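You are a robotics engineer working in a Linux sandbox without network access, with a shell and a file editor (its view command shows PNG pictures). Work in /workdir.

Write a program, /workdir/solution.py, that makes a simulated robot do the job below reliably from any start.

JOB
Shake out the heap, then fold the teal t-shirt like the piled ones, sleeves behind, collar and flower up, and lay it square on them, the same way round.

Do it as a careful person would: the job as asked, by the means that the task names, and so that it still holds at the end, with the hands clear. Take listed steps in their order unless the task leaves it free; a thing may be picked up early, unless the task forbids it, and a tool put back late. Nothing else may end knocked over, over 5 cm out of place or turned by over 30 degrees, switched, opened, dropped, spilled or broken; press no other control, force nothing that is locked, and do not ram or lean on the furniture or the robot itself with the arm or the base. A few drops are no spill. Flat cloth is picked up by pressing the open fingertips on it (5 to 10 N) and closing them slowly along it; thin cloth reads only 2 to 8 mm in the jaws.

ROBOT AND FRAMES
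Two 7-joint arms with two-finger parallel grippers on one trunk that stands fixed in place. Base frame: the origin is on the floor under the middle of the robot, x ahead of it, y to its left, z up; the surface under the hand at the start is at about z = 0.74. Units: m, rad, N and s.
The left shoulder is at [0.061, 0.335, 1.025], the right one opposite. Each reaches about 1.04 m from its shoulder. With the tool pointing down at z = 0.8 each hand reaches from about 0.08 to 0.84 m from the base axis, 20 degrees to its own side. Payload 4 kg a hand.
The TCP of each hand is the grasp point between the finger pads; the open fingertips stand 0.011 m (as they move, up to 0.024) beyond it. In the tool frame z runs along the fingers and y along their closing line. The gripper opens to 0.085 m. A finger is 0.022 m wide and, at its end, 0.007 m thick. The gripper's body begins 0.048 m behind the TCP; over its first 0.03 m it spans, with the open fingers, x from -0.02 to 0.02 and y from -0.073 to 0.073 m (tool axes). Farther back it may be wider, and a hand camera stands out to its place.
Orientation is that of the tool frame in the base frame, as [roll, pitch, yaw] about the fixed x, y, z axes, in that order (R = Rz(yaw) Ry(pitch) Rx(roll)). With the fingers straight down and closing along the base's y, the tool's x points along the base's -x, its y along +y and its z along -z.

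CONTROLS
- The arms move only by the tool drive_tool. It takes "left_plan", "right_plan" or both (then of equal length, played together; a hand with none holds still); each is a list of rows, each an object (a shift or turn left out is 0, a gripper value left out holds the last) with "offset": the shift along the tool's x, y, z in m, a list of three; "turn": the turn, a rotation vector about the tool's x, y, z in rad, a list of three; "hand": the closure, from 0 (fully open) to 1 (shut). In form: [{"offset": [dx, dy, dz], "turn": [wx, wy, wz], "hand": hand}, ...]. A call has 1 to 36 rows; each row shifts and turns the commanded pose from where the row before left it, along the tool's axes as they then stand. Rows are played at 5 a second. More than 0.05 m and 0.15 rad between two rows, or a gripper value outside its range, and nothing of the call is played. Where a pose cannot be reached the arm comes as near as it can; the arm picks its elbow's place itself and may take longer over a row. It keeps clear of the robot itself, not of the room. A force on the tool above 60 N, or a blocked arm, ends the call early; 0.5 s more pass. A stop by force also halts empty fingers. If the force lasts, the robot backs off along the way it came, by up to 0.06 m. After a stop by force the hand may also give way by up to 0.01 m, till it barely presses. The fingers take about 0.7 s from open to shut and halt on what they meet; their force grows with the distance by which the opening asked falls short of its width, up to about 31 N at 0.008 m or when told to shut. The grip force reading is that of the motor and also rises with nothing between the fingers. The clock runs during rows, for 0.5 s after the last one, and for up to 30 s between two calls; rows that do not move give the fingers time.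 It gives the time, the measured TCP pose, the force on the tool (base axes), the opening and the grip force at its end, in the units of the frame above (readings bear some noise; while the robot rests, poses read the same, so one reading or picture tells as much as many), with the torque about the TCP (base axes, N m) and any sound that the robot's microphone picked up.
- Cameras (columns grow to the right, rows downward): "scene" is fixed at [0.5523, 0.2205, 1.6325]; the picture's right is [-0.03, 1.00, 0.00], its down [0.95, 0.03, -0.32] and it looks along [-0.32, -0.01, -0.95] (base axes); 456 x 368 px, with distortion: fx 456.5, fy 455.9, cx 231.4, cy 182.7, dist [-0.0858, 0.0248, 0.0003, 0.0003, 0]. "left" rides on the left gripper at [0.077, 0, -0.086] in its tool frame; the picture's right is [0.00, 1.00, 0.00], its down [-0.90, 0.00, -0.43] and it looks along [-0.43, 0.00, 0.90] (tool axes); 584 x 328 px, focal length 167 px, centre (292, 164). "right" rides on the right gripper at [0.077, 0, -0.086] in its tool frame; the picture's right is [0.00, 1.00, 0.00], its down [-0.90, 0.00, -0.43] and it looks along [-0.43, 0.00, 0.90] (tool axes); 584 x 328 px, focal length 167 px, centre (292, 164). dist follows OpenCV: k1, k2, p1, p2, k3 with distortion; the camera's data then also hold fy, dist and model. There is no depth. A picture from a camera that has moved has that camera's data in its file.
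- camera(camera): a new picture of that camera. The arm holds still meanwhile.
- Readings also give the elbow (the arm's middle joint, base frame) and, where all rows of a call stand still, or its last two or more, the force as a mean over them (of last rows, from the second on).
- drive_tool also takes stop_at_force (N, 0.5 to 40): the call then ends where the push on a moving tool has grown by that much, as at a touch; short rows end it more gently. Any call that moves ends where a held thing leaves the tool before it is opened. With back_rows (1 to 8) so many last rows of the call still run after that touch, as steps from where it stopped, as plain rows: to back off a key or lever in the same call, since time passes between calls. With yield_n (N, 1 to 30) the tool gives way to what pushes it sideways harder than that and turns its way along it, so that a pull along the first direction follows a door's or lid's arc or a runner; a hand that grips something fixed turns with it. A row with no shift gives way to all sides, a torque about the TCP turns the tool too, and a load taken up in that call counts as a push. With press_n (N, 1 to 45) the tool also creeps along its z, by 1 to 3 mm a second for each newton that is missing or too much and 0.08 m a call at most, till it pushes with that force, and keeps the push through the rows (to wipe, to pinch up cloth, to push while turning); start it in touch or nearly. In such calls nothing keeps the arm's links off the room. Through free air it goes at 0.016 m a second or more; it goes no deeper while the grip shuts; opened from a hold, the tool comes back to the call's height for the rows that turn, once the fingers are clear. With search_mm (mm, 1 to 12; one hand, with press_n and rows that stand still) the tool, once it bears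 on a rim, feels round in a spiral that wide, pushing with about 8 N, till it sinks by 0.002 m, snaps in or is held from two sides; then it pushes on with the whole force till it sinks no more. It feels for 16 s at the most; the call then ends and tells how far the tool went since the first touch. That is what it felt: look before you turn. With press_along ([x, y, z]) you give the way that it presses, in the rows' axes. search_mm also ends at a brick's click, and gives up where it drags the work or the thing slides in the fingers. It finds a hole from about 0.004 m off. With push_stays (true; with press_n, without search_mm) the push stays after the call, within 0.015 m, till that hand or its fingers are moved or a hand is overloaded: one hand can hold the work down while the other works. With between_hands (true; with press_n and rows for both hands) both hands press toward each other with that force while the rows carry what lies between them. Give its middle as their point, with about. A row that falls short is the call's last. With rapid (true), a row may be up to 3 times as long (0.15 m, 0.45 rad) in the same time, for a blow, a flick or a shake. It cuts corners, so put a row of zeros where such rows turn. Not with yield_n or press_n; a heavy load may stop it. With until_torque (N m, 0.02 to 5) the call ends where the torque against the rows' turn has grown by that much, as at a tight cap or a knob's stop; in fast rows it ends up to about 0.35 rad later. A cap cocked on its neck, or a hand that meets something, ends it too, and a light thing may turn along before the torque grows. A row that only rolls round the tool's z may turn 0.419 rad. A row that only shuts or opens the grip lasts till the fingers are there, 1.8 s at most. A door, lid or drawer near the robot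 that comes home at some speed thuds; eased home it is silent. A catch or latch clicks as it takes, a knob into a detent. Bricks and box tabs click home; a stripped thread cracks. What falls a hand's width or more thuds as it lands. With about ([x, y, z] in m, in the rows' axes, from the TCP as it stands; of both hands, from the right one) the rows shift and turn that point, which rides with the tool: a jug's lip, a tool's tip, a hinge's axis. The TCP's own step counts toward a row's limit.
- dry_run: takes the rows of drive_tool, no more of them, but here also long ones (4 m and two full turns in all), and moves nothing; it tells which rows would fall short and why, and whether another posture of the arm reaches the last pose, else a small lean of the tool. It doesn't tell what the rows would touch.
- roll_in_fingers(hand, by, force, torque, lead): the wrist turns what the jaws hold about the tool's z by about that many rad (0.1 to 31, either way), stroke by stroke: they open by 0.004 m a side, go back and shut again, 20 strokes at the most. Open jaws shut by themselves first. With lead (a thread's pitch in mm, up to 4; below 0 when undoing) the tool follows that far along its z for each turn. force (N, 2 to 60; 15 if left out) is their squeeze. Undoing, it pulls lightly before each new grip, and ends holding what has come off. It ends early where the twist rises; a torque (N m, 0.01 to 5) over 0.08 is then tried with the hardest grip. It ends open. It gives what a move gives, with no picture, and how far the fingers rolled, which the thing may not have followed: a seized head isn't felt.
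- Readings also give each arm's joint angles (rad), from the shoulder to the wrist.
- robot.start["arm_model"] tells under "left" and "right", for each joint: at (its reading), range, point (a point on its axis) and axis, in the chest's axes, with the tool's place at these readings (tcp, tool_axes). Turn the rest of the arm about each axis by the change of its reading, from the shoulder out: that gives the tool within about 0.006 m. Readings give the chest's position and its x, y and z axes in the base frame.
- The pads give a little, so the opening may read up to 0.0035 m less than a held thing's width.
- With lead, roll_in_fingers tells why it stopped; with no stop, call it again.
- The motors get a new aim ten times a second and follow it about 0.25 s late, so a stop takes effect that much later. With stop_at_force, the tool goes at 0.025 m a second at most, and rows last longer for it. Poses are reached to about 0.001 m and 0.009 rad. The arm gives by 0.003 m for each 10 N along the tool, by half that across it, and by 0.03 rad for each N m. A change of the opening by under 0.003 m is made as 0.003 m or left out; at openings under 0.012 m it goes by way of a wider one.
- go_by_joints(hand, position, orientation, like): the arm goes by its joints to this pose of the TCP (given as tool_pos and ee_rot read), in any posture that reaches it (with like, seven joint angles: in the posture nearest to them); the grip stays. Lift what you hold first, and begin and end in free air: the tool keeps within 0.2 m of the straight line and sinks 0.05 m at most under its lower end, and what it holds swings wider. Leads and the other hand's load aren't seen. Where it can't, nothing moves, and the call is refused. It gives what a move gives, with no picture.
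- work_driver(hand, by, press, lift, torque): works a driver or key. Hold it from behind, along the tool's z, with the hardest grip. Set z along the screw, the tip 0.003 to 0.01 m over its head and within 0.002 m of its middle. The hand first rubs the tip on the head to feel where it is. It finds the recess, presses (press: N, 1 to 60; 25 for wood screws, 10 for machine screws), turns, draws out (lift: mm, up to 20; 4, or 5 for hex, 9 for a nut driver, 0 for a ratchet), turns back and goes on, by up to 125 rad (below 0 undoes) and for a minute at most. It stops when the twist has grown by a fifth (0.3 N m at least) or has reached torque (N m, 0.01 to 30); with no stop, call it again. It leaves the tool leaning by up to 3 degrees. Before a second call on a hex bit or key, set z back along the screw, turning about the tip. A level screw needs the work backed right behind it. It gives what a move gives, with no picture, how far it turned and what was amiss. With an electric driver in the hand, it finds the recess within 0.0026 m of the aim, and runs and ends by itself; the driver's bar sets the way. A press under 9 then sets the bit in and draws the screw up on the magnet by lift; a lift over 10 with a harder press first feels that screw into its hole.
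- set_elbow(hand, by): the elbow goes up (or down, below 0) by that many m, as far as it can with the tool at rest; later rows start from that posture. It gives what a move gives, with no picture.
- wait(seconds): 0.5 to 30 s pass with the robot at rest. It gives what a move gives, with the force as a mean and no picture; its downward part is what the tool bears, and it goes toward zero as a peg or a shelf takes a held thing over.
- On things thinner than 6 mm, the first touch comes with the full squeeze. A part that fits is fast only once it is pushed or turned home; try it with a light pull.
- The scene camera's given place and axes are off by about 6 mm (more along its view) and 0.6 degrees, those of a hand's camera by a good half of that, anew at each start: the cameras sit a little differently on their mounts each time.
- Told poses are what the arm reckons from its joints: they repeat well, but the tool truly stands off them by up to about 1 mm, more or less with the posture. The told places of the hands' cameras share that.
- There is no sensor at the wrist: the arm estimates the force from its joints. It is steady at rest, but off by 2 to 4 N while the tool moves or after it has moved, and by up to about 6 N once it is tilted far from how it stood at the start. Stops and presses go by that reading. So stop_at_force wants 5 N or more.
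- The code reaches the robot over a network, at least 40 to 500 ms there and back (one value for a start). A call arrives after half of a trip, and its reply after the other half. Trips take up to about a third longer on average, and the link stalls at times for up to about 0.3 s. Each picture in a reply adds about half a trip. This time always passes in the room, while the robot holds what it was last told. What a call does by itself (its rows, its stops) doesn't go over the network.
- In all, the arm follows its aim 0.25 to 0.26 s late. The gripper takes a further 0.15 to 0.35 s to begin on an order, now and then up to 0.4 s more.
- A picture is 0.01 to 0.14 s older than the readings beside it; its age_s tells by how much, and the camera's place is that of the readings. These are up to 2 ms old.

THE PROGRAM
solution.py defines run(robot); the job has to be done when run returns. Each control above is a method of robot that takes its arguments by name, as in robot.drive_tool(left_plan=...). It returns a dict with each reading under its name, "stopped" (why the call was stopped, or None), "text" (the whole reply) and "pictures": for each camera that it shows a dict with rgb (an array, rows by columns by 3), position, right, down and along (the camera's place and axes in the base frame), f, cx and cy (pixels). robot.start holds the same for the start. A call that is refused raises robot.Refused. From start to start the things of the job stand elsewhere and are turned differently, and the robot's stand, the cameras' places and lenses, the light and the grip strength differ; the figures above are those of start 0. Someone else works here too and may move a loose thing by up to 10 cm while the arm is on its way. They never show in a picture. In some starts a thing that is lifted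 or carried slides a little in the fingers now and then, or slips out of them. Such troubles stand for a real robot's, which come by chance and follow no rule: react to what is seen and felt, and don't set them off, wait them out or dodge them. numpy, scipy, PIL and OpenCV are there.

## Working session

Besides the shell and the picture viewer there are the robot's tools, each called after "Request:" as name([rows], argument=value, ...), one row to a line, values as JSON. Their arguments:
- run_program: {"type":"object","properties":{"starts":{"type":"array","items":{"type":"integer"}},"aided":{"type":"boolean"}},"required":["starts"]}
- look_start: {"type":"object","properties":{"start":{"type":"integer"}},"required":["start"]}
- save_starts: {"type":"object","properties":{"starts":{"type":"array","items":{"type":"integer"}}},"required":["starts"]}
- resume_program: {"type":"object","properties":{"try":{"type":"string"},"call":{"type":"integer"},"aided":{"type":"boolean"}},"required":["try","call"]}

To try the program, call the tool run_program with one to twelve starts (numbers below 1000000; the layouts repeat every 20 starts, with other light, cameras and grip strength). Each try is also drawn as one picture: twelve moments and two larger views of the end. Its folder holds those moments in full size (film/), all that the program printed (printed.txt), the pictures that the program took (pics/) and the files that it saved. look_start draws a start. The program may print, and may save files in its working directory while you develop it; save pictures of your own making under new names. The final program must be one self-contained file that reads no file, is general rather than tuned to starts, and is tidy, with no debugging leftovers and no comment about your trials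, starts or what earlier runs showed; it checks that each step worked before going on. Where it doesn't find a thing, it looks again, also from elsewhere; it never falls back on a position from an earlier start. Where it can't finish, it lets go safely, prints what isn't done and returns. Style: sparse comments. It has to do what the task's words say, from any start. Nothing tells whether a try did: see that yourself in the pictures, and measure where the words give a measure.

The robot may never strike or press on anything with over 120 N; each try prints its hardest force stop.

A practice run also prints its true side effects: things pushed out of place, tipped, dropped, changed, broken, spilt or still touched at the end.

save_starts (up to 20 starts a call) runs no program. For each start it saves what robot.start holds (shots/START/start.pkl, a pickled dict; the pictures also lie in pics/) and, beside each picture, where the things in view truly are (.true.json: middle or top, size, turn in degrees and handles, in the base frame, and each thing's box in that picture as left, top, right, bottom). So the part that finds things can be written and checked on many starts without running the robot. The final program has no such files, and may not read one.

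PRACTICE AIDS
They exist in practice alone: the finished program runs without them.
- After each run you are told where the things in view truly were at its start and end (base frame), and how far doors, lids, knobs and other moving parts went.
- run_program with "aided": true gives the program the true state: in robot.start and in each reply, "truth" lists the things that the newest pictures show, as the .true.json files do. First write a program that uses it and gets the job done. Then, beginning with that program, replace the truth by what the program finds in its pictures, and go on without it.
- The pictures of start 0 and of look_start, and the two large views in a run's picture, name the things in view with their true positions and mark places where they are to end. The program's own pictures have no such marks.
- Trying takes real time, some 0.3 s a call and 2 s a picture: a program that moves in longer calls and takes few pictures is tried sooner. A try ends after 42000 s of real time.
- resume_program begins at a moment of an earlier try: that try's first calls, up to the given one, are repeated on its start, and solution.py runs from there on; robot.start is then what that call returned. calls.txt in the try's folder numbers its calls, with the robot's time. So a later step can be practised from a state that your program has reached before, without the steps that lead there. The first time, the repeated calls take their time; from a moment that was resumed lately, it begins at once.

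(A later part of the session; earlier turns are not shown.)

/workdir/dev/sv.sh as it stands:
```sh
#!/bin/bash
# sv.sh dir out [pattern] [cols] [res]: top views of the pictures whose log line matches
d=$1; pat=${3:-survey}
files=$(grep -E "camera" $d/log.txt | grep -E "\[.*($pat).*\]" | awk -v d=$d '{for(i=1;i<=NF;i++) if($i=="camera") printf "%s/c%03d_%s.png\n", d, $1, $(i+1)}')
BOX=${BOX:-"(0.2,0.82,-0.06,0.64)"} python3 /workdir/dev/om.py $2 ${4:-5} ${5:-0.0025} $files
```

```bash
cd /workdir && python3 dev/fin.py /tmp/fin.png runs/008_start{1,3,6,9} && dev/sv.sh runs/008_start6 /tmp/s6.png 'survey' 5 0.002 && dev/sv.sh runs/008_start9 /tmp/s9.png 'survey' 5 0.002; cat dev/sim.py | head -150
```

```text
"""My own rough cloth simulator + stand-in robot, for testing program logic only."""
import sys, os, pickle, json, time, importlib.util, traceback
os.environ['OMP_NUM_THREADS']='1'; os.environ['OPENBLAS_NUM_THREADS']='1'
import numpy as np, cv2, scipy.sparse as sp
cv2.setNumThreads(1)
from scipy.spatial import Delaunay, cKDTree
from scipy.spatial.transform import Rotation as Rot
Z=0.74
HALF=[(0.152,0),(0.152,0.245),(0.19,0.215),(0.248,0.29),(0.152,0.372),(0.05,0.40),(0.025,0.39)]
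POLY=np.array(HALF+[(-x,y) for x,y in HALF[::-1]])
def cross(a,b): return np.stack([a[:,1]*b[:,2]-a[:,2]*b[:,1],a[:,2]*b[:,0]-a[:,0]*b[:,2],a[:,0]*b[:,1]-a[:,1]*b[:,0]],1)
def dot(a,b): return np.einsum('ij,ij->i',a,b)
class Cloth:
    def __init__(s,rng,h=0.022,bend=float(os.environ.get('BEND',0.017))):
        pts=[]
        for a,b in zip(POLY,np.roll(POLY,-1,0)):
            n=max(1,int(round(np.linalg.norm(b-a)/h))); pts+=[a+(b-a)*i/n for i in range(n)]
        P=POLY.astype('f4')
        for j,x in enumerate(np.arange(-12,13)*h*0.866):
            for y in np.arange(0,0.42,h)+(j%2)*h/2:
                if cv2.pointPolygonTest(P,(float(x),float(y)),True)>0.55*h: pts.append((x,y))
        s.uv=uv=np.array(pts); T=Delaunay(uv).simplices
        e1=uv[T[:,1]]-uv[T[:,0]]; e2=uv[T[:,2]]-uv[T[:,0]]; A=(e1[:,0]*e2[:,1]-e1[:,1]*e2[:,0])/2
        keep=np.array([cv2.pointPolygonTest(P,tuple(map(float,c)),True)>0.002 for c in uv[T].mean(1)])&(np.abs(A)>2e-5)
        T=np.where((A>0)[:,None],T,T[:,::-1])[keep]; s.T=T; n=s.n=len(uv)
        ed={}
        for t in T:
            for k in range(3): ed.setdefault(tuple(sorted((t[k],t[(k+1)%3]))),[]).append(t[(k+2)%3])
        E=np.array(list(ed)); m=len(E); s.L=np.linalg.norm(uv[E[:,0]]-uv[E[:,1]],axis=1)
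        s.D=sp.csr_matrix((np.tile([1.,-1.],m),E.ravel(),np.arange(m+1)*2),shape=(m,n)); s.Dt=s.D.T.tocsr()
        K=np.zeros((n,n)); area=np.abs(A[keep]).sum()/n
        def cot(a,b): return (a@b)/abs(a[0]*b[1]-a[1]*b[0])
        for (i,j),o in ed.items():
            if len(o)==2:
                e0=uv[j]-uv[i]; a,b,c,d=uv[o[0]]-uv[i],uv[o[1]]-uv[i],uv[o[0]]-uv[j],uv[o[1]]-uv[j]
                c1,c2,c3,c4=cot(e0,a),cot(e0,b),cot(-e0,c),cot(-e0,d); k=np.array([c3+c4,c1+c2,-c1-c3,-c2-c4])
                AA=(abs(e0[0]*a[1]-e0[1]*a[0])+abs(e0[0]*b[1]-e0[1]*b[0]))/2; ix=[i,j,o[0],o[1]]
                K[np.ix_(ix,ix)]+=np.outer(k,k)/AA
        s.K=sp.csr_matrix(K*9.81*bend**3/area)
        s.key=[int(np.argmin(np.linalg.norm(uv-p,axis=1))) for p in [(-0.152,0),(0.152,0),(-0.248,0.29),(0.248,0.29),(0,0.39)]]
        s.far=np.linalg.norm(uv[:,None]-uv[T].mean(1)[None],axis=2)>1.45*h
        s.x=np.c_[uv,np.zeros(n)]; s.v=np.zeros((n,3)); s.box=None; s.k=0; s.xc=None; s.pull=np.zeros((n,3))
    def floor(s,x):
        z=np.where((x[:,0]>0.22)|(x[:,2]>Z-0.004)&(x[:,0]>0.215),Z+0.001,0.0)
        if s.box is not None:
            c,a=s.box; d=x[:,:2]-c; u=np.abs(d@a); w=np.abs(d@[-a[1],a[0]])
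            z=z+0.05*np.clip(np.minimum(0.122-u,0.102-w)/0.012,0,1)
        return z
    def step(s,idx,tgt):
        x,v=s.x,s.v; dt=0.0008; sub=5; H=0.004
        if s.xc is None or np.abs((x-s.xc)-(x-s.xc).mean(0)).max()>0.004:
            pr=cKDTree(x).sparse_distance_matrix(cKDTree(x[s.T].mean(1)),0.024,output_type='ndarray')
            ok=s.far[pr['i'],pr['j']]; s.pi,s.pj=pr['i'][ok],pr['j'][ok]; s.xc=x.copy()
        C=None
        if len(s.pi):
            a=x[s.T[:,0]]; e1=x[s.T[:,1]]-a; e2=x[s.T[:,2]]-a; N=cross(e1,e2); nn=np.sqrt(dot(N,N))[:,None]+1e-12; N/=nn
            r=x[s.pi]-a[s.pj]; d=dot(r,N[s.pj]); k=np.flatnonzero(np.abs(d)<H+0.003)
            j=s.pj[k]; r=r[k]; b1=dot(r,(cross(e2,N)/nn)[j]); b2=dot(r,(cross(N,e1)/nn)[j])
            ok=(b1>-0.12)&(b2>-0.12)&(b1+b2<1.12); k=k[ok]; m=len(k)
            if m:
                j=j[ok]; b1=b1[ok]; b2=b2[ok]; nrm=N[j]*np.sign(d[k])[:,None]; ids=np.c_[s.pi[k],s.T[j]]
                W=np.c_[np.ones(m),b1+b2-1,-b1,-b2]
                C=sp.csr_matrix((W.ravel(),ids.ravel(),np.arange(m+1)*4),shape=(m,s.n)); Ct=C.T
                load=np.bincount(ids.ravel(),np.abs(W).ravel(),s.n); w=1/(np.abs(W)*load[ids]).sum(1)
                hh=(x[:,2]-s.floor(x))[s.pi[k]]; cap=9.81*dt*np.interp(hh,[0.02,0.06],[14,1.5])/w/np.maximum(1,load[s.pi[k]]*0.5)
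        zf=s.floor(x); x0=x[idx].copy()
        for q in range(sub):
            xv=s.D@np.hstack([x,v]); e=xv[:,:3]; l=np.sqrt(dot(e,e))+1e-9; st=l-s.L
            f=(np.where(st>0,3.6e5,1.5e5)*st+50*dot(xv[:,3:],e)/l)/l
            acc=-(s.Dt@(e*f[:,None]+1.0*xv[:,3:]))-s.K@(x+0.02*v); s.pull=acc.copy(); acc[:,2]-=9.81
            v+=acc*dt; v*=1-1.3*dt
            if C is not None:
                cv=C@np.hstack([x,v]); vn=dot(cv[:,3:],nrm); gap=dot(cv[:,:3],nrm)-H
                jn=np.maximum(0,-vn+np.where(gap>0,-gap/dt,np.minimum(-gap*60,0.15)))
                jn=np.minimum(jn,cap); vt=cv[:,3:]-vn[:,None]*nrm; jt=np.minimum(1,0.4*jn/(np.sqrt(dot(vt,vt))+1e-9))
                v+=Ct@((nrm*jn[:,None]-vt*jt[:,None])*w[:,None])
            gap=x[:,2]-zf; jn=np.maximum(0,-v[:,2]-np.maximum(gap/dt,-0.1))*(gap>-0.03)
            v[:,2]+=jn; v[:,:2]*=np.maximum(0,1-0.7*jn/(np.hypot(v[:,0],v[:,1])+1e-9))[:,None]
            if len(idx): v[idx]=(tgt-x0)/(dt*sub)
            x+=v*dt
sys.path.insert(0,'/workdir/dev'); import kin
def ext(w): return 0.0243-0.057*(1-np.sqrt(1-((w/2-0.0059)/0.057)**2))
class Sim:
    class Refused(Exception): pass
    def __init__(s,seed):
        s.rng=rng=np.random.default_rng(seed); n=seed%20
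        st=pickle.load(open(f'/workdir/shots/{n}/start.pkl','rb')); s.cam0=st['pictures']; s.base={k:v for k,v in st.items() if k!='pictures'}
        s.c=c=Cloth(rng); s.t=0; s.awake=0; s.quiet=0; s.warned=set(); s.slips=[]; s.shift=None
        s.pile=np.array([rng.uniform(0.40,0.47),rng.uniform(-0.31,-0.135)]); s.pyaw=np.radians(rng.uniform(-19,7)); s.setpile()
        s.h={h:dict(p=np.array(st[h+'_tool_pos']),R=Rot.from_euler('xyz',st[h+'_ee_rot']).as_matrix(),w=0.085,goal=0.085,held={},F=np.zeros(3)) for h in('left','right')}
        for k,h in s.h.items(): h['cp']=h['p'].copy(); h['cR']=h['R'].copy(); h['q']=np.array(st[k+'_joint angles']); h['e']=np.array(st[k+'_elbow'])
        s.err={k:(rng.normal(0,0.002,3),Rot.from_rotvec(rng.normal(0,0.0035,3)).as_matrix()) for k in('left','right','scene')}
        s.occ={}
        for k in ('left','right'):
            im=cv2.imread(f'/workdir/runs/005_start7/c003_left.png'); m=(im.max(2)<90)|(im.astype(int).max(2)-im.min(2)<14); m[:190]=0
            m=np.zeros(m.shape,'u1'); f=np.array([(228,194),(232,215),(215,250),(228,285),(292,278),(292,328),(50,328),(135,250),(170,238),(205,197)])
            cv2.fillPoly(m,[f,np.c_[584-f[:,0],f[:,1]]],1); s.occ[k]=m>0
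        fn=f'/workdir/dev/heaps/{seed}.npy'; mode=os.environ.get('INIT','heap')
        if mode=='flat':
            a=rng.uniform(-0.1,0.1)+float(os.environ.get('ANG',0)); R=Rot.from_euler('z',a).as_matrix()@np.diag([1,1,1] if seed%2 else [-1,1,-1])
            c.x=(c.x-[0,0.2,0])@R.T+[0.525,0.30,Z+0.002]
        elif os.path.exists(fn): c.x=np.load(fn)
        else:
            i=np.array([rng.integers(c.n)]); c.x=(c.x-c.x[i])@Rot.random(random_state=seed).as_matrix().T+[0.435,0.33,1.3]; p=c.x[i].copy()
            for k in range(1100):
                if k>400: p=p+[0.0006*np.cos(k/50),0.0006*np.sin(k/50),-0.0007]
                else: c.v*=0.99
                c.step(i,p)
            for k in range(300): c.step(i[:0],p[:0])
            c.x[:,:2]+=[0.435,0.33]-c.x[:,:2].mean(0); os.makedirs('/workdir/dev/heaps',exist_ok=True); np.save(fn,c.x)
        c.v[:]=0; c.xc=None; s.quiet=99
        s.start=s.reply(); s.start['pictures']={k:s.render(k) for k in('scene','right','left')}; s.start['arm_model']=st['arm_model']
    def setpile(s): s.c.box=(s.pile,np.array([np.cos(s.pyaw),np.sin(s.pyaw)]))
    def truth(s):
        x=s.c.x; r=lambda a:np.round(a,3).tolist()
        return [dict(name='teal t-shirt',centre=r(x.mean(0)),own_corners=r(x[s.c.key[:4]]),neck=r(x[s.c.key[4]]),lies_open=0,top_z=r(x[:,2].max()))]
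    def reply(s,stopped=None):
        r=dict(s.base,time_s=round(s.t,1),stopped=stopped,text='',pictures={})
        if os.environ.get('AID','1')=='1': r['truth']=s.truth()
        for k,h in s.h.items():
            r[k+'_tool_pos']=np.round(h['p'],4).tolist(); r[k+'_ee_rot']=Rot.from_matrix(h['R']).as_euler('xyz').tolist()
            r[k+'_joint angles']=h['q'].tolist(); r[k+'_elbow']=h['e'].tolist()
            r[k+'_gripper_width']=round(max(h['w'],0.0045 if h['held'] else 0),4); r[k+'_force']=np.round(h['F'],1).tolist()
        return r
    def tick(s):
        c=s.c; dt=0.004; s.t+=dt; idx=[]; tg=[]; busy=False
        if s.slips and s.t>s.slips[0]:
            hs=[h for h in s.h.values() if h['held'] and h['p'][2]>0.85]
            if hs: hs[s.rng.integers(len(hs))]['held']={}; s.slips.pop(0); print('  SLIP at',round(s.t,1))
        for h in s.h.values():
            h['p']=h['p']+(h['cp']-h['p'])*dt/0.1; h['R']=h['R']+(h['cR']-h['R'])*dt/0.1
            w0=h['w']; h['w']+=np.clip(h['goal']-w0,-0.11*dt,0.11*dt); e=ext(h['w'])
            top=Z+(0.05 if np.linalg.norm(h['p'][:2]-s.pile)<0.13 else 0)
            low=h['p'][2]+e*h['R'][2,2]-0.011*abs(h['R'][2,0])-(h['w']/2+0.004)*abs(h['R'][2,1]); h['F']=np.array([0,0,max(0,top-low)/0.0003])
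            if h['F'][2]>30: s.warn('press %d N'%(h['F'][2]//10*10))
            if h['w']>w0+1e-9 and h['w']>0.01: busy|=bool(h['held']); h['held']={}
            if h['w']<w0-1e-9:
                q=(c.x-h['p'])@h['R']; m=(np.abs(q[:,0])<0.0135)&(q[:,2]>-0.02)&(q[:,2]<e+0.006+0.011*abs(h['R'][2,0]))&(np.abs(q[:,1])<h['w']/2+0.009)
                for i in np.flatnonzero(m&(np.abs(q[:,1])>h['w']/2-0.006)): h['held'].setdefault(i,q[i].copy())
                if h['w']>0.006:
                    for q in h['held'].values(): q[1]-=np.sign(q[1])*(w0-h['w'])/2*(abs(q[1])>0.002)
                    free=[i for i in np.flatnonzero(m) if i not in h['held']]; c.v[free,2]+=0.05
            if h['held']:
                i=list(h['held']); t=np.array(list(h['held'].values()))@h['R'].T+h['p']; t[:,2]=np.maximum(t[:,2],top+0.001); idx+=i; tg.append(t)
                busy|=np.abs(t-c.x[i]).max()>2e-5; h['F']=h['F']+c.pull[i].sum(0)*0.06/c.n*7
        s.quiet=0 if busy else s.quiet
        if s.quiet<60:
            c.step(np.array(idx,int),np.vstack(tg) if tg else np.zeros((0,3))); s.awake+=dt
            s.quiet=s.quiet+1 if np.percentile(np.abs(c.v),97)<0.012 else max(0,s.quiet)+0.1
    def warn(s,m):
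```

View /tmp/fin.png

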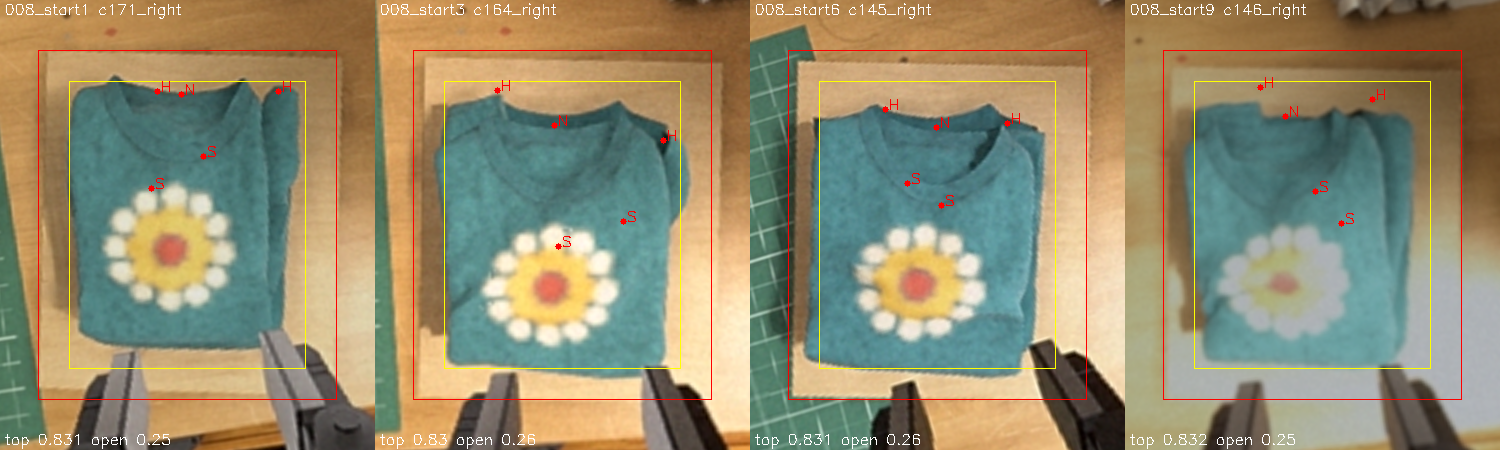

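View /tmp/s6.png

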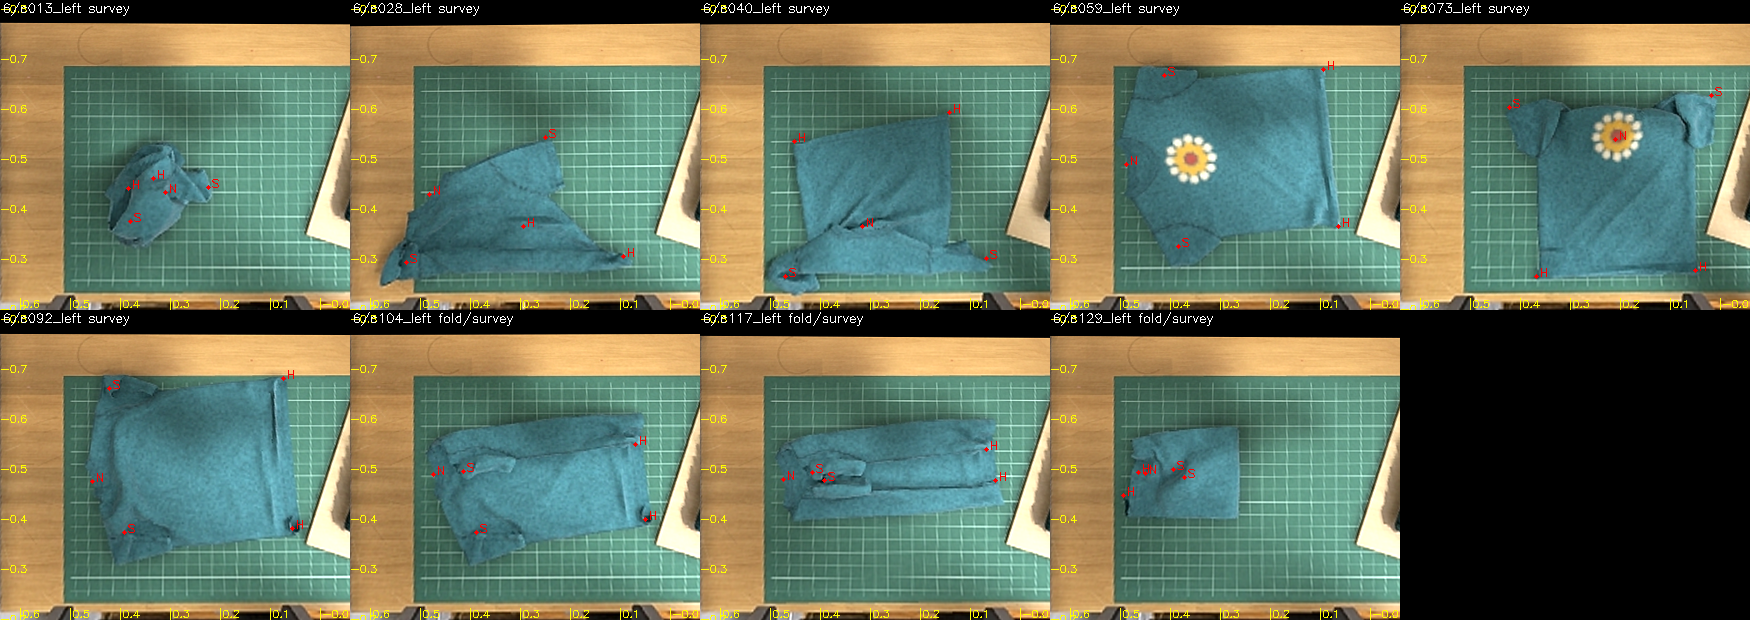

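```bash
cd /workdir/dev && cp main.py old/main_b.py && cat common.py && sed -n 150,260p sim.py && sed -n 1,200p ../runs/008_start0/log.txt | grep -A2 -E "lay_by_hem" | cut -c1-260 | sed -n 1,70p
```

```text
import cv2, numpy as np, json, pickle
def project(pic, P):
    P=np.asarray(P,float); d=P-np.asarray(pic['position'])
    z=d@np.asarray(pic['along']); zz=np.maximum(z,1e-3)
    x=d@np.asarray(pic['right'])/zz; y=d@np.asarray(pic['down'])/zz
    ok=z>1e-3
    if pic.get('dist') is not None:
        k1,k2,p1,p2,k3=pic['dist']; r2=x*x+y*y
        ok&=r2<1.0
        g=1+k1*r2+k2*r2**2+k3*r2**3
        x,y=x*g+2*p1*x*y+p2*(r2+2*x*x), y*g+p1*(r2+2*y*y)+2*p2*x*y
    u=pic['f']*x+pic['cx']; v=pic.get('fy',pic['f'])*y+pic['cy']
    return np.where(ok,u,-1e4),np.where(ok,v,-1e4)
def ortho(pic,z=0.74,x0=0.1,x1=1.0,y0=-0.7,y1=0.8,res=0.002):
    X,Y=np.meshgrid(np.arange(x1,x0,-res),np.arange(y1,y0,-res),indexing='ij')
    u,v=project(pic,np.dstack([X,Y,np.full_like(X,z)]))
    return cv2.remap(pic['rgb'],u.astype('f4'),v.astype('f4'),cv2.INTER_CUBIC)
def grid(im,x0=0.1,x1=1.0,y0=-0.7,y1=0.8,res=0.002):
    im=im.copy()
    for x in np.arange(np.ceil(x0*10)/10,x1,0.1):
        r=int(round((x1-x)/res)); im[r:r+1,::4]=(255,0,0); cv2.putText(im,f'{x:.1f}',(0,r),0,0.4,(255,255,0))
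    for y in np.arange(np.ceil(y0*10)/10,y1,0.1):
        c=int(round((y1-y)/res)); im[::4,c:c+1]=(255,0,0); cv2.putText(im,f'{y:.1f}',(c,12),0,0.4,(255,255,0))
    return im
def load(path):
    p=json.load(open(path.replace('.png','.json'))); p['rgb']=cv2.imread(path)[:,:,::-1].copy(); return p
def save(path,im): cv2.imwrite(path,np.ascontiguousarray(im[:,:,::-1]))
    def warn(s,m):
        if m not in s.warned: s.warned.add(m); print('  WARN t=%.1f'%s.t,m)
    def run(s,sec):
        for _ in range(int(sec/0.004)): s.tick()
    def drive_tool(s,left_plan=None,right_plan=None,rapid=False,stop_at_force=None,press_n=None,**kw):
        plans={k:p for k,p in(('left',left_plan),('right',right_plan)) if p}; n=len(next(iter(plans.values()))); k=3 if rapid else 1
        for p in plans.values():
            assert len(p)==n<=36
            for r in p:
                if np.linalg.norm(r.get('offset',0))>0.05*k or np.linalg.norm(r.get('turn',0))>0.15*k or not 0<=r.get('hand',0)<=1: raise s.Refused(f'row {r}')
        s.run(0.15); F0={k:s.h[k]['F'].copy() for k in plans}; stopped=None
        for i in range(n):
            T=0.2; mv={}
            for k,p in plans.items():
                h=s.h[k]; o=h['cR']@np.array(p[i].get('offset',[0,0,0.])); w=np.array(p[i].get('turn',[0,0,0.]))
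                T=max(T,np.linalg.norm(o)/(0.025 if stop_at_force else 0.36),np.linalg.norm(w)/1.2)
                if 'hand' in p[i]:
                    h['goal']=0.085*(1-p[i]['hand'])
                    if not o.any() and not w.any() and abs(h['goal']-h['w'])>0.002: T=max(T,abs(h['goal']-h['w'])/0.11+0.3)
                mv[k]=(o,w)
            m=int(T/0.004); dR={k:Rot.from_rotvec(w/m).as_matrix() for k,(o,w) in mv.items()}
            for _ in range(m):
                for k,(o,w) in mv.items():
                    h=s.h[k]; h['cp']=h['cp']+o/m; h['cR']=h['cR']@dR[k]
                    if press_n: h['cp']=h['cp']+h['cR'][:,2]*np.clip((press_n-h['F'][2])*0.002,-0.02,0.02)*0.004
                s.tick()
                if _%25==24: s.joints()
                if stop_at_force and any(np.linalg.norm(s.h[k]['F']-F0[k])>stop_at_force for k in plans):
                    stopped='the force on the tool changed by as much as was asked'
                    for k in plans: s.h[k]['cp']=s.h[k]['p'].copy()
                    break
            s.check()
            if stopped: break
        s.run(0.6); return s.reply(stopped)
    def joints(s):
        for k,h in s.h.items():
            h['q']=kin.solve(k,h['q'],h['cp'],h['cR']); p,R,J,P=kin.fk(k,h['q']); h['e']=P[3]; e=kin.err(p,R,h['cp'],h['cR'])
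            if k=='left' and h['e'][1]>0.475: s.warn('elbow y %.2f'%h['e'][1])
            if k=='left' and h['q'][1]<0.03: s.warn('left q2 %.1f at %s'%(h['q'][1],np.round(h['cp'],1)))
            if np.abs(e).max()>0.01: s.warn(f'{k} IK short at {np.round(h["cp"],1)}')
    def check(s):
        s.joints()
        seg={}
        for k,h in s.h.items():
            sh=np.array([0.06,0.333 if k=='left' else -0.333,1.025]); wr=h['cp']-0.31*h['cR'][:,2]; d=np.linalg.norm(wr-sh)
            if d>0.722 or d<0.245 or wr[1]>0.585 or h['cp'][1]>0.585: s.warn(f'{k} reach {np.round(h["cp"],1)} d={d:.2f} wrist_y={wr[1]:.2f}')
            seg[k]=np.array([h['cp']-t*h['cR'][:,2] for t in np.arange(0.05,0.32,0.02)]+[h['cp']+h['cR']@[0.07,0,-t] for t in(0.13,0.17)])
        d=np.linalg.norm(seg['left'][:,None]-seg['right'][None],axis=2).min()
        if d<0.125: s.warn(f'hands near {d:.2f}')
    def go_by_joints(s,hand,position,orientation,like=None):
        h=s.h[hand]; h['p']=np.array(position); h['R']=Rot.from_euler('xyz',orientation).as_matrix(); h['cp']=h['p'].copy(); h['cR']=h['R'].copy(); h['q']=kin.solve(hand,like,h['p'],h['R'],20); print('  joints',hand,round(s.t),np.round(h['q'],2)); s.t+=4; return s.reply()
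    def set_flat(s): pass
    def wait(s,seconds): s.run(seconds); return s.reply()
    def set_elbow(s,hand,by): return s.reply()
    def camera(s,camera):
        s.run(0.3); r=s.reply(); return dict(pictures={camera:s.render(camera)},truth=r.get('truth'),text='')
    def paint(s,uv,front):
        r=np.hypot(uv[:,0],uv[:,1]-0.26); col=np.tile([62.,112,110],(len(uv),1))
        col[front&(r<0.047+0.006*np.cos(12*np.arctan2(uv[:,0],uv[:,1]-0.26)))]=(225,222,205); col[front&(r<0.032)]=(220,180,70); col[front&(r<0.012)]=(200,85,65); return col
    def render(s,cam):
        if cam=='scene': pic={k:v for k,v in s.cam0[cam].items() if k not in('rgb','dist','fy')}; H,W=368,456
        else:
            h=s.h[cam]; R=h['R']; H,W=328,584
            pic=dict(position=h['p']+R@[0.077,0,-0.086],right=R[:,1].copy(),down=R@[-0.902,0,-0.4317],along=R@[-0.4317,0,0.902],f=167.1,cx=292.,cy=164.)
        dp,dR=s.err[cam]; M=np.c_[pic['right'],pic['down'],pic['along']]@dR; o=pic['position']+dp
        v,u=np.indices((H,W)); ray=np.dstack([(u-pic['cx'])/pic['f'],(v-pic['cy'])/pic['f'],np.ones((H,W))])@M.T
        def plane(z): t=(z-o[2])/np.minimum(ray[...,2],-1e-3); return o[:2]+ray[...,:2]*t[...,None],t
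        P,depth=plane(Z); im=np.zeros((H,W,3))+(170,165,160); X,Y=P[...,0],P[...,1]
        im[(X>0.22)&(X<1.1)&(Y>-0.55)&(Y<0.645)]=(200,150,85); m=(X>0.24)&(X<0.69)&(Y>-0.08)&(Y<0.52); im[m]=(85,130,100); im[m&((X%0.025<0.002)|(Y%0.025<0.002))]=(150,185,160)
        a=s.c.box[1]; B=np.c_[[a[1],-a[0]],a]; q=(P-s.pile)@B; im[(np.abs(q[...,0])<0.14)&(np.abs(q[...,1])<0.16)]=(220,185,130)
        for z in np.arange(0.008,0.051,0.006):
            P,t=plane(Z+z); q=(P-s.pile)@B; m=(np.abs(q[...,0])<0.089)&(q[...,1]>-0.112)&(q[...,1]<np.minimum(0.113-0.35*(np.abs(q[...,0])-0.05),0.10+5*q[...,0]**2))
            im[m]=s.paint(q[m]+[0,0.286],np.full(m.sum(),z>0.047))*(1 if z>0.047 else 0.5); depth[m]=t[m]
        c=s.c; X=(c.x-o)@M; p=X[:,:2]/np.maximum(X[:,2:],1e-3)*pic['f']+[pic['cx'],pic['cy']]
        N=cross(c.x[c.T[:,1]]-c.x[c.T[:,0]],c.x[c.T[:,2]]-c.x[c.T[:,0]]); N/=np.linalg.norm(N,axis=1)[:,None]+1e-12; fr=dot(N,o-c.x[c.T[:,0]])>0
        for k,t in enumerate(c.T):
            if X[t,2].min()<0.02: continue
            q=p[t]; x0,y0=np.maximum(np.ceil(q.min(0)).astype(int),0); x1,y1=np.minimum(q.max(0).astype(int)+1,(W,H))
            e1,e2=q[1]-q[0],q[2]-q[0]; det=e1[0]*e2[1]-e1[1]*e2[0]
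            if x1<=x0 or y1<=y0 or abs(det)<1e-6: continue
            du,dv=u[y0:y1,x0:x1]-q[0,0],v[y0:y1,x0:x1]-q[0,1]; b1=(du*e2[1]-dv*e2[0])/det; b2=(dv*e1[0]-du*e1[1])/det; b=np.dstack([1-b1-b2,b1,b2])
            z=1/(b@(1/X[t,2]))-0.002; m=(b.min(2)>=-1e-6)&(z<depth[y0:y1,x0:x1])
            if m.any():
                depth[y0:y1,x0:x1][m]=z[m]; im[y0:y1,x0:x1][m]=s.paint(b[m]@c.uv[t],np.full(m.sum(),fr[k]))*(0.55+0.45*abs(N[k]@[0.2,-0.3,0.93]))
        if cam!='scene': im[s.occ[cam]]=(45,43,42)
        pic['rgb']=np.clip(cv2.GaussianBlur(im,(0,0),0.7)+s.rng.normal(0,2,im.shape),0,255).astype('u1'); return pic
    def verdict(s):
        a=s.c.box[1]; q=(s.c.x[:,:2]-s.pile)@np.c_[a,[-a[1],a[0]]]; lo,hi=q.min(0),q.max(0)
        return 'edges(mm) near %d far %d right %d left %d top %d neck %s'%(*(1000*np.array([-0.1145-lo[0],hi[0]-0.1145,-0.0945-lo[1],hi[1]-0.0945,s.c.x[:,2].max()-0.791])),np.round(q[s.c.key[4]],3))
if __name__=='__main__':
    src=open(os.environ.get('SOL','/workdir/solution.py')).read()
    for seed in map(int,sys.argv[1:]):
        d=f'/tmp/sim/start{seed}'; os.system(f'rm -rf {d}; mkdir -p {d}'); os.chdir(d); m={'__name__':'sol'}; exec(compile(src,'solution.py','exec'),m)
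        t0=time.time(); r=Sim(seed); r.slips=eval(os.environ.get('SLIPS','[]'))
        try: m['run'](r)
        except Exception: traceback.print_exc()
        r.run(1); np.save('end.npy',r.c.x); print(f'seed {seed} t={r.t:.0f} awake={r.awake:.0f} real={time.time()-t0:.0f}',r.verdict(),flush=True)
43 t=112.5 rt=2429 [lay_by_hem/pinch] drive_tool left_plan=7 right_plan=7 rapid=True
      l p=[0.55, 0.41, 0.874] err=[0, -1, 0],0.00 F=[-0.1, 0.9, -1.5] w=0.0464 g=0.0 q=[0.1, 0.6, 0.4, 1.6, -0.3, 1.0, -1.3] e=[0.31, 0.32, 1.36]
      r p=[0.576, 0.156, 0.876] err=[-1, 0, 1],0.00 F=[0.2, 0.2, -0.6] w=0.0464 g=0.0 q=[0.7, 1.1, -0.3, 0.6, 0.2, 1.4, 0.9] e=[0.36, -0.11, 1.21]
44 t=112.5 rt=2431 [lay_by_hem/pinch/drift] camera left own=[[0.595, 0.131, 0.746], [0.565, 0.438, 0.749], [0.226, 0.462, 0.751], [0.305, 0.06, 0.748]] neck=[0.348, 0.313, 0.746] open=0.69 top=0.778
# drift left [0.004, -0.0] 0.021
45 t=112.5 rt=2433 [lay_by_hem/pinch/drift] camera right own=[[0.595, 0.131, 0.746], [0.565, 0.438, 0.749], [0.226, 0.462, 0.751], [0.305, 0.06, 0.748]] neck=[0.348, 0.313, 0.746] open=0.69 top=0.778
# drift right [0.006, 0.002] 0.016
46 t=121.9 rt=2631 [lay_by_hem/pinch] drive_tool left_plan=8 right_plan=8
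      l p=[0.554, 0.41, 0.766] err=[0, -1, 1],0.01 F=[-1.4, 0.9, 2.3] w=0.0053 g=4.7 q=[0.0, 0.8, 0.3, 1.7, -0.4, 0.7, -1.2] e=[0.37, 0.33, 1.31]
      r p=[0.582, 0.158, 0.767] err=[-1, 0, 1],0.00 F=[-1.1, 0.4, 2.8] w=0.0044 g=4.8 q=[0.7, 1.3, -0.3, 0.6, 0.2, 1.3, 0.9] e=[0.38, -0.09, 1.15]
47 t=121.9 rt=2641 [lay_by_hem/pinch] camera left own=[[0.596, 0.138, 0.753], [0.562, 0.423, 0.75], [0.24, 0.462, 0.749], [0.324, 0.061, 0.748]] neck=[0.359, 0.313, 0.746] open=0.67 top=0.78
48 t=121.9 rt=2658 [lay_by_hem/pinch] camera right own=[[0.596, 0.137, 0.753], [0.562, 0.423, 0.75], [0.24, 0.462, 0.749], [0.324, 0.061, 0.748]] neck=[0.359, 0.313, 0.746] open=0.67 top=0.78
49 t=126.3 rt=2738 [lay_by_hem] drive_tool left_plan=7 right_plan=7 rapid=True
      l p=[0.529, 0.367, 1.21] err=[-1, 0, 0],0.01 F=[1.6, 1.8, -2.2] w=0.0032 g=30.7 q=[0.2, 0.3, 0.4, 0.9, -0.2, 1.8, -1.4] e=[0.2, 0.31, 1.42]
      r p=[0.53, 0.113, 1.21] err=[0, 0, 0],0.00 F=[0.3, -0.3, 0.4] w=0.0044 g=4.9 q=[0.6, 0.5, -0.3, 0.7, 0.2, 1.4, 0.7] e=[0.24, -0.21, 1.39]
50 t=126.3 rt=2745 [lay_by_hem] camera scene own=[[0.547, 0.096, 1.197], [0.539, 0.38, 1.194], [0.547, 0.402, 0.859], [0.535, 0.084, 0.86]] neck=[0.53, 0.274, 0.799] open=0.12 top=1.205
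51 t=126.3 rt=2757 [lay_by_hem] camera right own=[[0.547, 0.096, 1.197], [0.539, 0.38, 1.194], [0.563, 0.402, 0.86], [0.552, 0.092, 0.859]] neck=[0.543, 0.275, 0.799] open=0.11 top=1.205
52 t=129.3 rt=2806 [lay_by_hem/stretch] drive_tool left_plan=30 right_plan=30 stop_at_force=5 STOP stopped in row 6 (left hand): the force on the tool changed by as much as was asked; the commanded pose now li
      l p=[0.53, 0.386, 1.21] err=[0, -131, 0],0.05 F=[0.8, -0.3, -3.1] w=0.0032 g=30.9 q=[0.1, 0.4, 0.5, 0.9, -0.2, 1.8, -1.3] e=[0.21, 0.32, 1.42]
      r p=[0.53, 0.094, 1.21] err=[-1, 132, 0],0.22 F=[-0.8, 2.7, 0.6] w=0.0041 g=4.6 q=[0.6, 0.5, -0.3, 0.7, 0.2, 1.5, 0.8] e=[0.24, -0.22, 1.39]
--
53 t=132.6 rt=2877 [lay_by_hem] drive_tool left_plan=11 right_plan=11 rapid=True
      l p=[0.624, 0.523, 1.172] err=[0, 1, 2],0.01 F=[1.0, 0.2, -2.2] w=0.0032 g=31.0 q=[-0.3, 0.5, 0.1, 0.7, -0.0, 1.6, 0.3] e=[0.27, 0.4, 1.38]
      r p=[0.355, 0.494, 1.169] err=[3, 0, -1],0.01 F=[0.2, -0.1, 2.8] w=0.0041 g=4.3 q=[1.4, 0.8, 0.6, 0.8, -0.7, 0.7, -0.8] e=[0.11, -0.02, 1.31]
54 t=132.6 rt=2885 [lay_by_hem] camera scene own=[[0.34, 0.5, 1.143], [0.64, 0.519, 1.158], [0.645, 0.529, 0.826], [0.344, 0.522, 0.823]] neck=[0.522, 0.578, 0.769] open=0.2 top=1.169
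55 t=132.6 rt=2895 [lay_by_hem] camera right own=[[0.341, 0.499, 1.145], [0.641, 0.518, 1.157], [0.672, 0.458, 0.834], [0.339, 0.49, 0.826]] neck=[0.526, 0.462, 0.77] open=0.18 top=1.168
56 t=137.0 rt=2988 [lay_by_hem] drive_tool left_plan=13 right_plan=13 rapid=True
      l p=[0.666, 0.124, 0.768] err=[1, 5, -2],0.01 F=[-1.9, 3.8, -1.7] w=0.0032 g=30.9 q=[0.4, 1.1, 0.1, 1.0, -0.0, 1.1, -0.4] e=[0.4, 0.21, 1.23]
      r p=[0.392, 0.086, 0.771] err=[0, -6, 1],0.01 F=[3.0, -0.4, 0.4] w=0.0041 g=4.4 q=[1.2, 0.9, 0.6, 1.5, -0.6, 0.9, -0.4] e=[0.18, -0.02, 1.28]
57 t=137.0 rt=2995 [lay_by_hem] camera scene own=[[0.372, 0.074, 0.76], [0.679, 0.118, 0.751], [0.656, 0.437, 0.741], [0.323, 0.37, 0.741]] neck=[0.513, 0.488, 0.745] open=0.87 top=0.772
58 t=137.0 rt=3005 [lay_by_hem] camera right own=[[0.372, 0.074, 0.759], [0.678, 0.118, 0.752], [0.656, 0.437, 0.741], [0.323, 0.37, 0.741]] neck=[0.513, 0.488, 0.745] open=0.87 top=0.772
59 t=139.9 rt=3038 [lay_by_hem/let_go] drive_tool left_plan=3 right_plan=3
      l p=[0.665, 0.124, 0.828] err=[1, 4, -2],0.01 F=[-0.4, 0.9, -3.4] w=0.0364 g=0.0 q=[0.4, 1.0, 0.1, 1.0, -0.0, 1.2, -0.4] e=[0.39, 0.21, 1.26]
      r p=[0.392, 0.087, 0.831] err=[0, -5, 1],0.01 F=[0.7, -0.2, 0.3] w=0.036 g=0.0 q=[1.3, 0.8, 0.6, 1.5, -0.5, 1.0, -0.4] e=[0.16, -0.04, 1.31]
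--
62 t=145.7 rt=3054 [lay_by_hem/pinch] drive_tool left_plan=6 right_plan=6 rapid=True || left hand out of reach, approached as far as the arm can: row 6 (row 6: the arm would meet the other arm; short by 0.026 m and 0.017 rad)
      l p=[0.388, 0.098, 0.89] err=[-7, 19, 16],0.02 F=[-0.9, 1.5, -1.3] w=0.0464 g=0.1 q=[0.5, 0.4, -0.1, 1.9, 0.1, 0.8, -0.8] e=[0.21, 0.25, 1.41]
      r p=[0.646, 0.103, 0.875] err=[-1, -5, 0],0.02 F=[1.4, -1.1, 0.2] w=0.0461 g=0.0 q=[0.8, 1.1, 0.6, 0.6, -0.5, 1.4, -0.4] e=[0.33, -0.06, 1.21]
63 t=145.7 rt=3055 [lay_by_hem/pinch/drift] camera left own=[[0.377, 0.061, 0.746], [0.681, 0.097, 0.749], [0.656, 0.437, 0.741], [0.323, 0.37, 0.741]] neck=[0.513, 0.488, 0.745] open=0.89 top=0.772
# drift left [0.002, -0.0] 0.021
64 t=145.7 rt=3057 [lay_by_hem/pinch/drift] camera right own=[[0.377, 0.061, 0.746], [0.681, 0.097, 0.749], [0.656, 0.437, 0.741], [0.323, 0.37, 0.741]] neck=[0.513, 0.488, 0.745] open=0.89 top=0.772
# drift right [0.01, -0.002] 0.019
65 t=149.2 rt=3063 [lay_by_hem/pinch] drive_tool left_plan=8 right_plan=8 || left hand out of reach, approached as far as the arm can: row 2 (row 2: the arm would meet the other arm; short by 0.02 m and 0.0 rad)
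      l p=[0.393, 0.088, 0.835] err=[-4, 10, 69],0.01 F=[-0.4, 2.6, -1.4] w=0.0464 g=0.1 q=[0.2, 0.6, -0.6, 1.9, 0.5, 0.7, -1.2] e=[0.29, 0.28, 1.37]
      r p=[0.652, 0.101, 0.81] err=[-4, -6, 44],0.02 F=[0.8, -0.3, 0.0] w=0.0461 g=0.0 q=[0.8, 1.2, 0.5, 0.6, -0.5, 1.3, -0.4] e=[0.34, -0.05, 1.17]
66 t=150.5 rt=3066 [lay_by_hem/pinch] drive_tool left_plan=4 right_plan=4 || left hand out of reach, approached as far as the arm can: row 1 (row 1: the arm would meet the other arm; short by 0.014 m and 0.0 rad)
      l p=[0.393, 0.086, 0.823] err=[-3, 7, 57],0.01 F=[0.7, 2.9, -0.8] w=0.0464 g=0.1 q=[0.3, 0.6, -0.5, 1.9, 0.5, 0.7, -1.2] e=[0.3, 0.27, 1.37]
      r p=[0.655, 0.104, 0.797] err=[-2, -3, 30],0.00 F=[1.5, -0.6, 0.0] w=0.0461 g=0.0 q=[0.8, 1.2, 0.5, 0.6, -0.4, 1.3, -0.4] e=[0.35, -0.06, 1.16]
67 t=153.7 rt=3081 [lay_by_hem/pinch] drive_tool left_plan=6 right_plan=6 press_n=7
      l p=[0.393, 0.086, 0.804] err=[0, 0, -19],0.01 F=[-1.3, 0.1, 0.3] w=0.0 g=23.1 q=[0.3, 0.7, -0.5, 1.9, 0.5, 0.7, -1.2] e=[0.31, 0.26, 1.36]
      r p=[0.656, 0.104, 0.78] err=[2, 1, -17],0.00 F=[0.3, 0.1, 1.0] w=0.0 g=25.2 q=[0.8, 1.3, 0.5, 0.6, -0.4, 1.3, -0.4] e=[0.36, -0.06, 1.15]
68 t=155.7 rt=3101 [lay_by_hem/pinch] drive_tool left_plan=2 right_plan=2
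      l p=[0.397, 0.079, 0.784] err=[0, 0, 0],0.01 F=[-0.5, 1.7, -1.9] w=0.058 g=0.2 q=[0.3, 0.7, -0.5, 1.9, 0.5, 0.6, -1.2] e=[0.32, 0.25, 1.35]
      r p=[0.657, 0.107, 0.785] err=[0, 1, 0],0.00 F=[1.1, 0.9, 1.5] w=0.058 g=0.0 q=[0.8, 1.3, 0.5, 0.5, -0.4, 1.3, -0.4] e=[0.36, -0.06, 1.15]
69 t=157.2 rt=3112 [lay_by_hem/pinch] drive_tool left_plan=3 right_plan=3
      l p=[0.396, 0.079, 0.766] err=[-1, 0, -1],0.01 F=[2.3, 1.7, -2.5] w=0.058 g=0.0 q=[0.4, 0.7, -0.4, 1.9, 0.5, 0.6, -1.2] e=[0.33, 0.24, 1.34]
      r p=[0.656, 0.106, 0.766] err=[0, 0, -1],0.00 F=[-0.7, 0.1, 0.8] w=0.058 g=0.0 q=[0.8, 1.3, 0.5, 0.6, -0.4, 1.2, -0.4] e=[0.36, -0.06, 1.14]
70 t=161.2 rt=3202 [lay_by_hem/pinch] drive_tool left_plan=6 right_plan=6 press_n=7
      l p=[0.398, 0.08, 0.766] err=[1, 1, 0],0.00 F=[1.0, 3.4, 7.3] w=0.0048 g=19.2 q=[0.4, 0.7, -0.4, 1.9, 0.5, 0.6, -1.2] e=[0.33, 0.24, 1.34]
      r p=[0.658, 0.11, 0.767] err=[1, 3, 0],0.01 F=[0.4, 0.8, 8.2] w=0.0036 g=30.7 q=[0.8, 1.3, 0.5, 0.6, -0.4, 1.2, -0.4] e=[0.36, -0.06, 1.14]
71 t=161.2 rt=3210 [lay_by_hem/pinch] camera left own=[[0.376, 0.073, 0.745], [0.682, 0.106, 0.751], [0.655, 0.426, 0.741], [0.318, 0.345, 0.741]] neck=[0.503, 0.47, 0.744] open=0.87 top=0.772
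72 t=161.2 rt=3223 [lay_by_hem/pinch] camera right own=[[0.376, 0.073, 0.745], [0.682, 0.106, 0.751], [0.655, 0.426, 0.741], [0.318, 0.345, 0.741]] neck=[0.503, 0.47, 0.744] open=0.87 top=0.772
73 t=167.0 rt=3341 [lay_by_hem/spread] drive_tool left_plan=11 right_plan=11 rapid=True
      l p=[0.599, 0.382, 1.173] err=[-1, 1, -7],0.01 F=[0.5, 2.4, -3.3] w=0.0041 g=30.9 q=[-0.5, 0.7, -1.2, 0.7, 0.8, 1.9, 1.3] e=[0.3, 0.46, 1.34]
      r p=[0.6, 0.139, 1.174] err=[0, 0, -6],0.00 F=[0.7, -0.4, 1.0] w=0.0036 g=30.1 q=[1.1, 0.7, 1.0, 0.8, -0.8, 1.3, -2.0] e=[0.2, -0.09, 1.34]
74 t=167.0 rt=3348 [lay_by_hem/spread] camera scene own=[[0.597, 0.405, 1.152], [0.603, 0.128, 1.147], [0.62, 0.133, 0.824], [0.606, 0.433, 0.829]] neck=[0.579, 0.247, 0.762] open=0.14 top=1.177
75 t=169.9 rt=3398 [lay_by_hem/spread/stretch] drive_tool left_plan=30 right_plan=30 stop_at_force=5 STOP stopped in row 8 (left hand): the force on the tool changed by as much as was asked; the commanded pose now li
      l p=[0.6, 0.408, 1.172] err=[0, -122, -8],0.09 F=[0.6, -1.7, -1.1] w=0.0041 g=30.5 q=[-0.5, 0.7, -1.2, 0.7, 0.8, 1.9, 1.4] e=[0.29, 0.48, 1.35]
      r p=[0.599, 0.114, 1.174] err=[-1, 124, -6],0.18 F=[-0.4, 3.5, 0.1] w=0.0036 g=31.0 q=[1.1, 0.7, 1.0, 0.8, -0.8, 1.4, -1.9] e=[0.2, -0.1, 1.34]
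--
```

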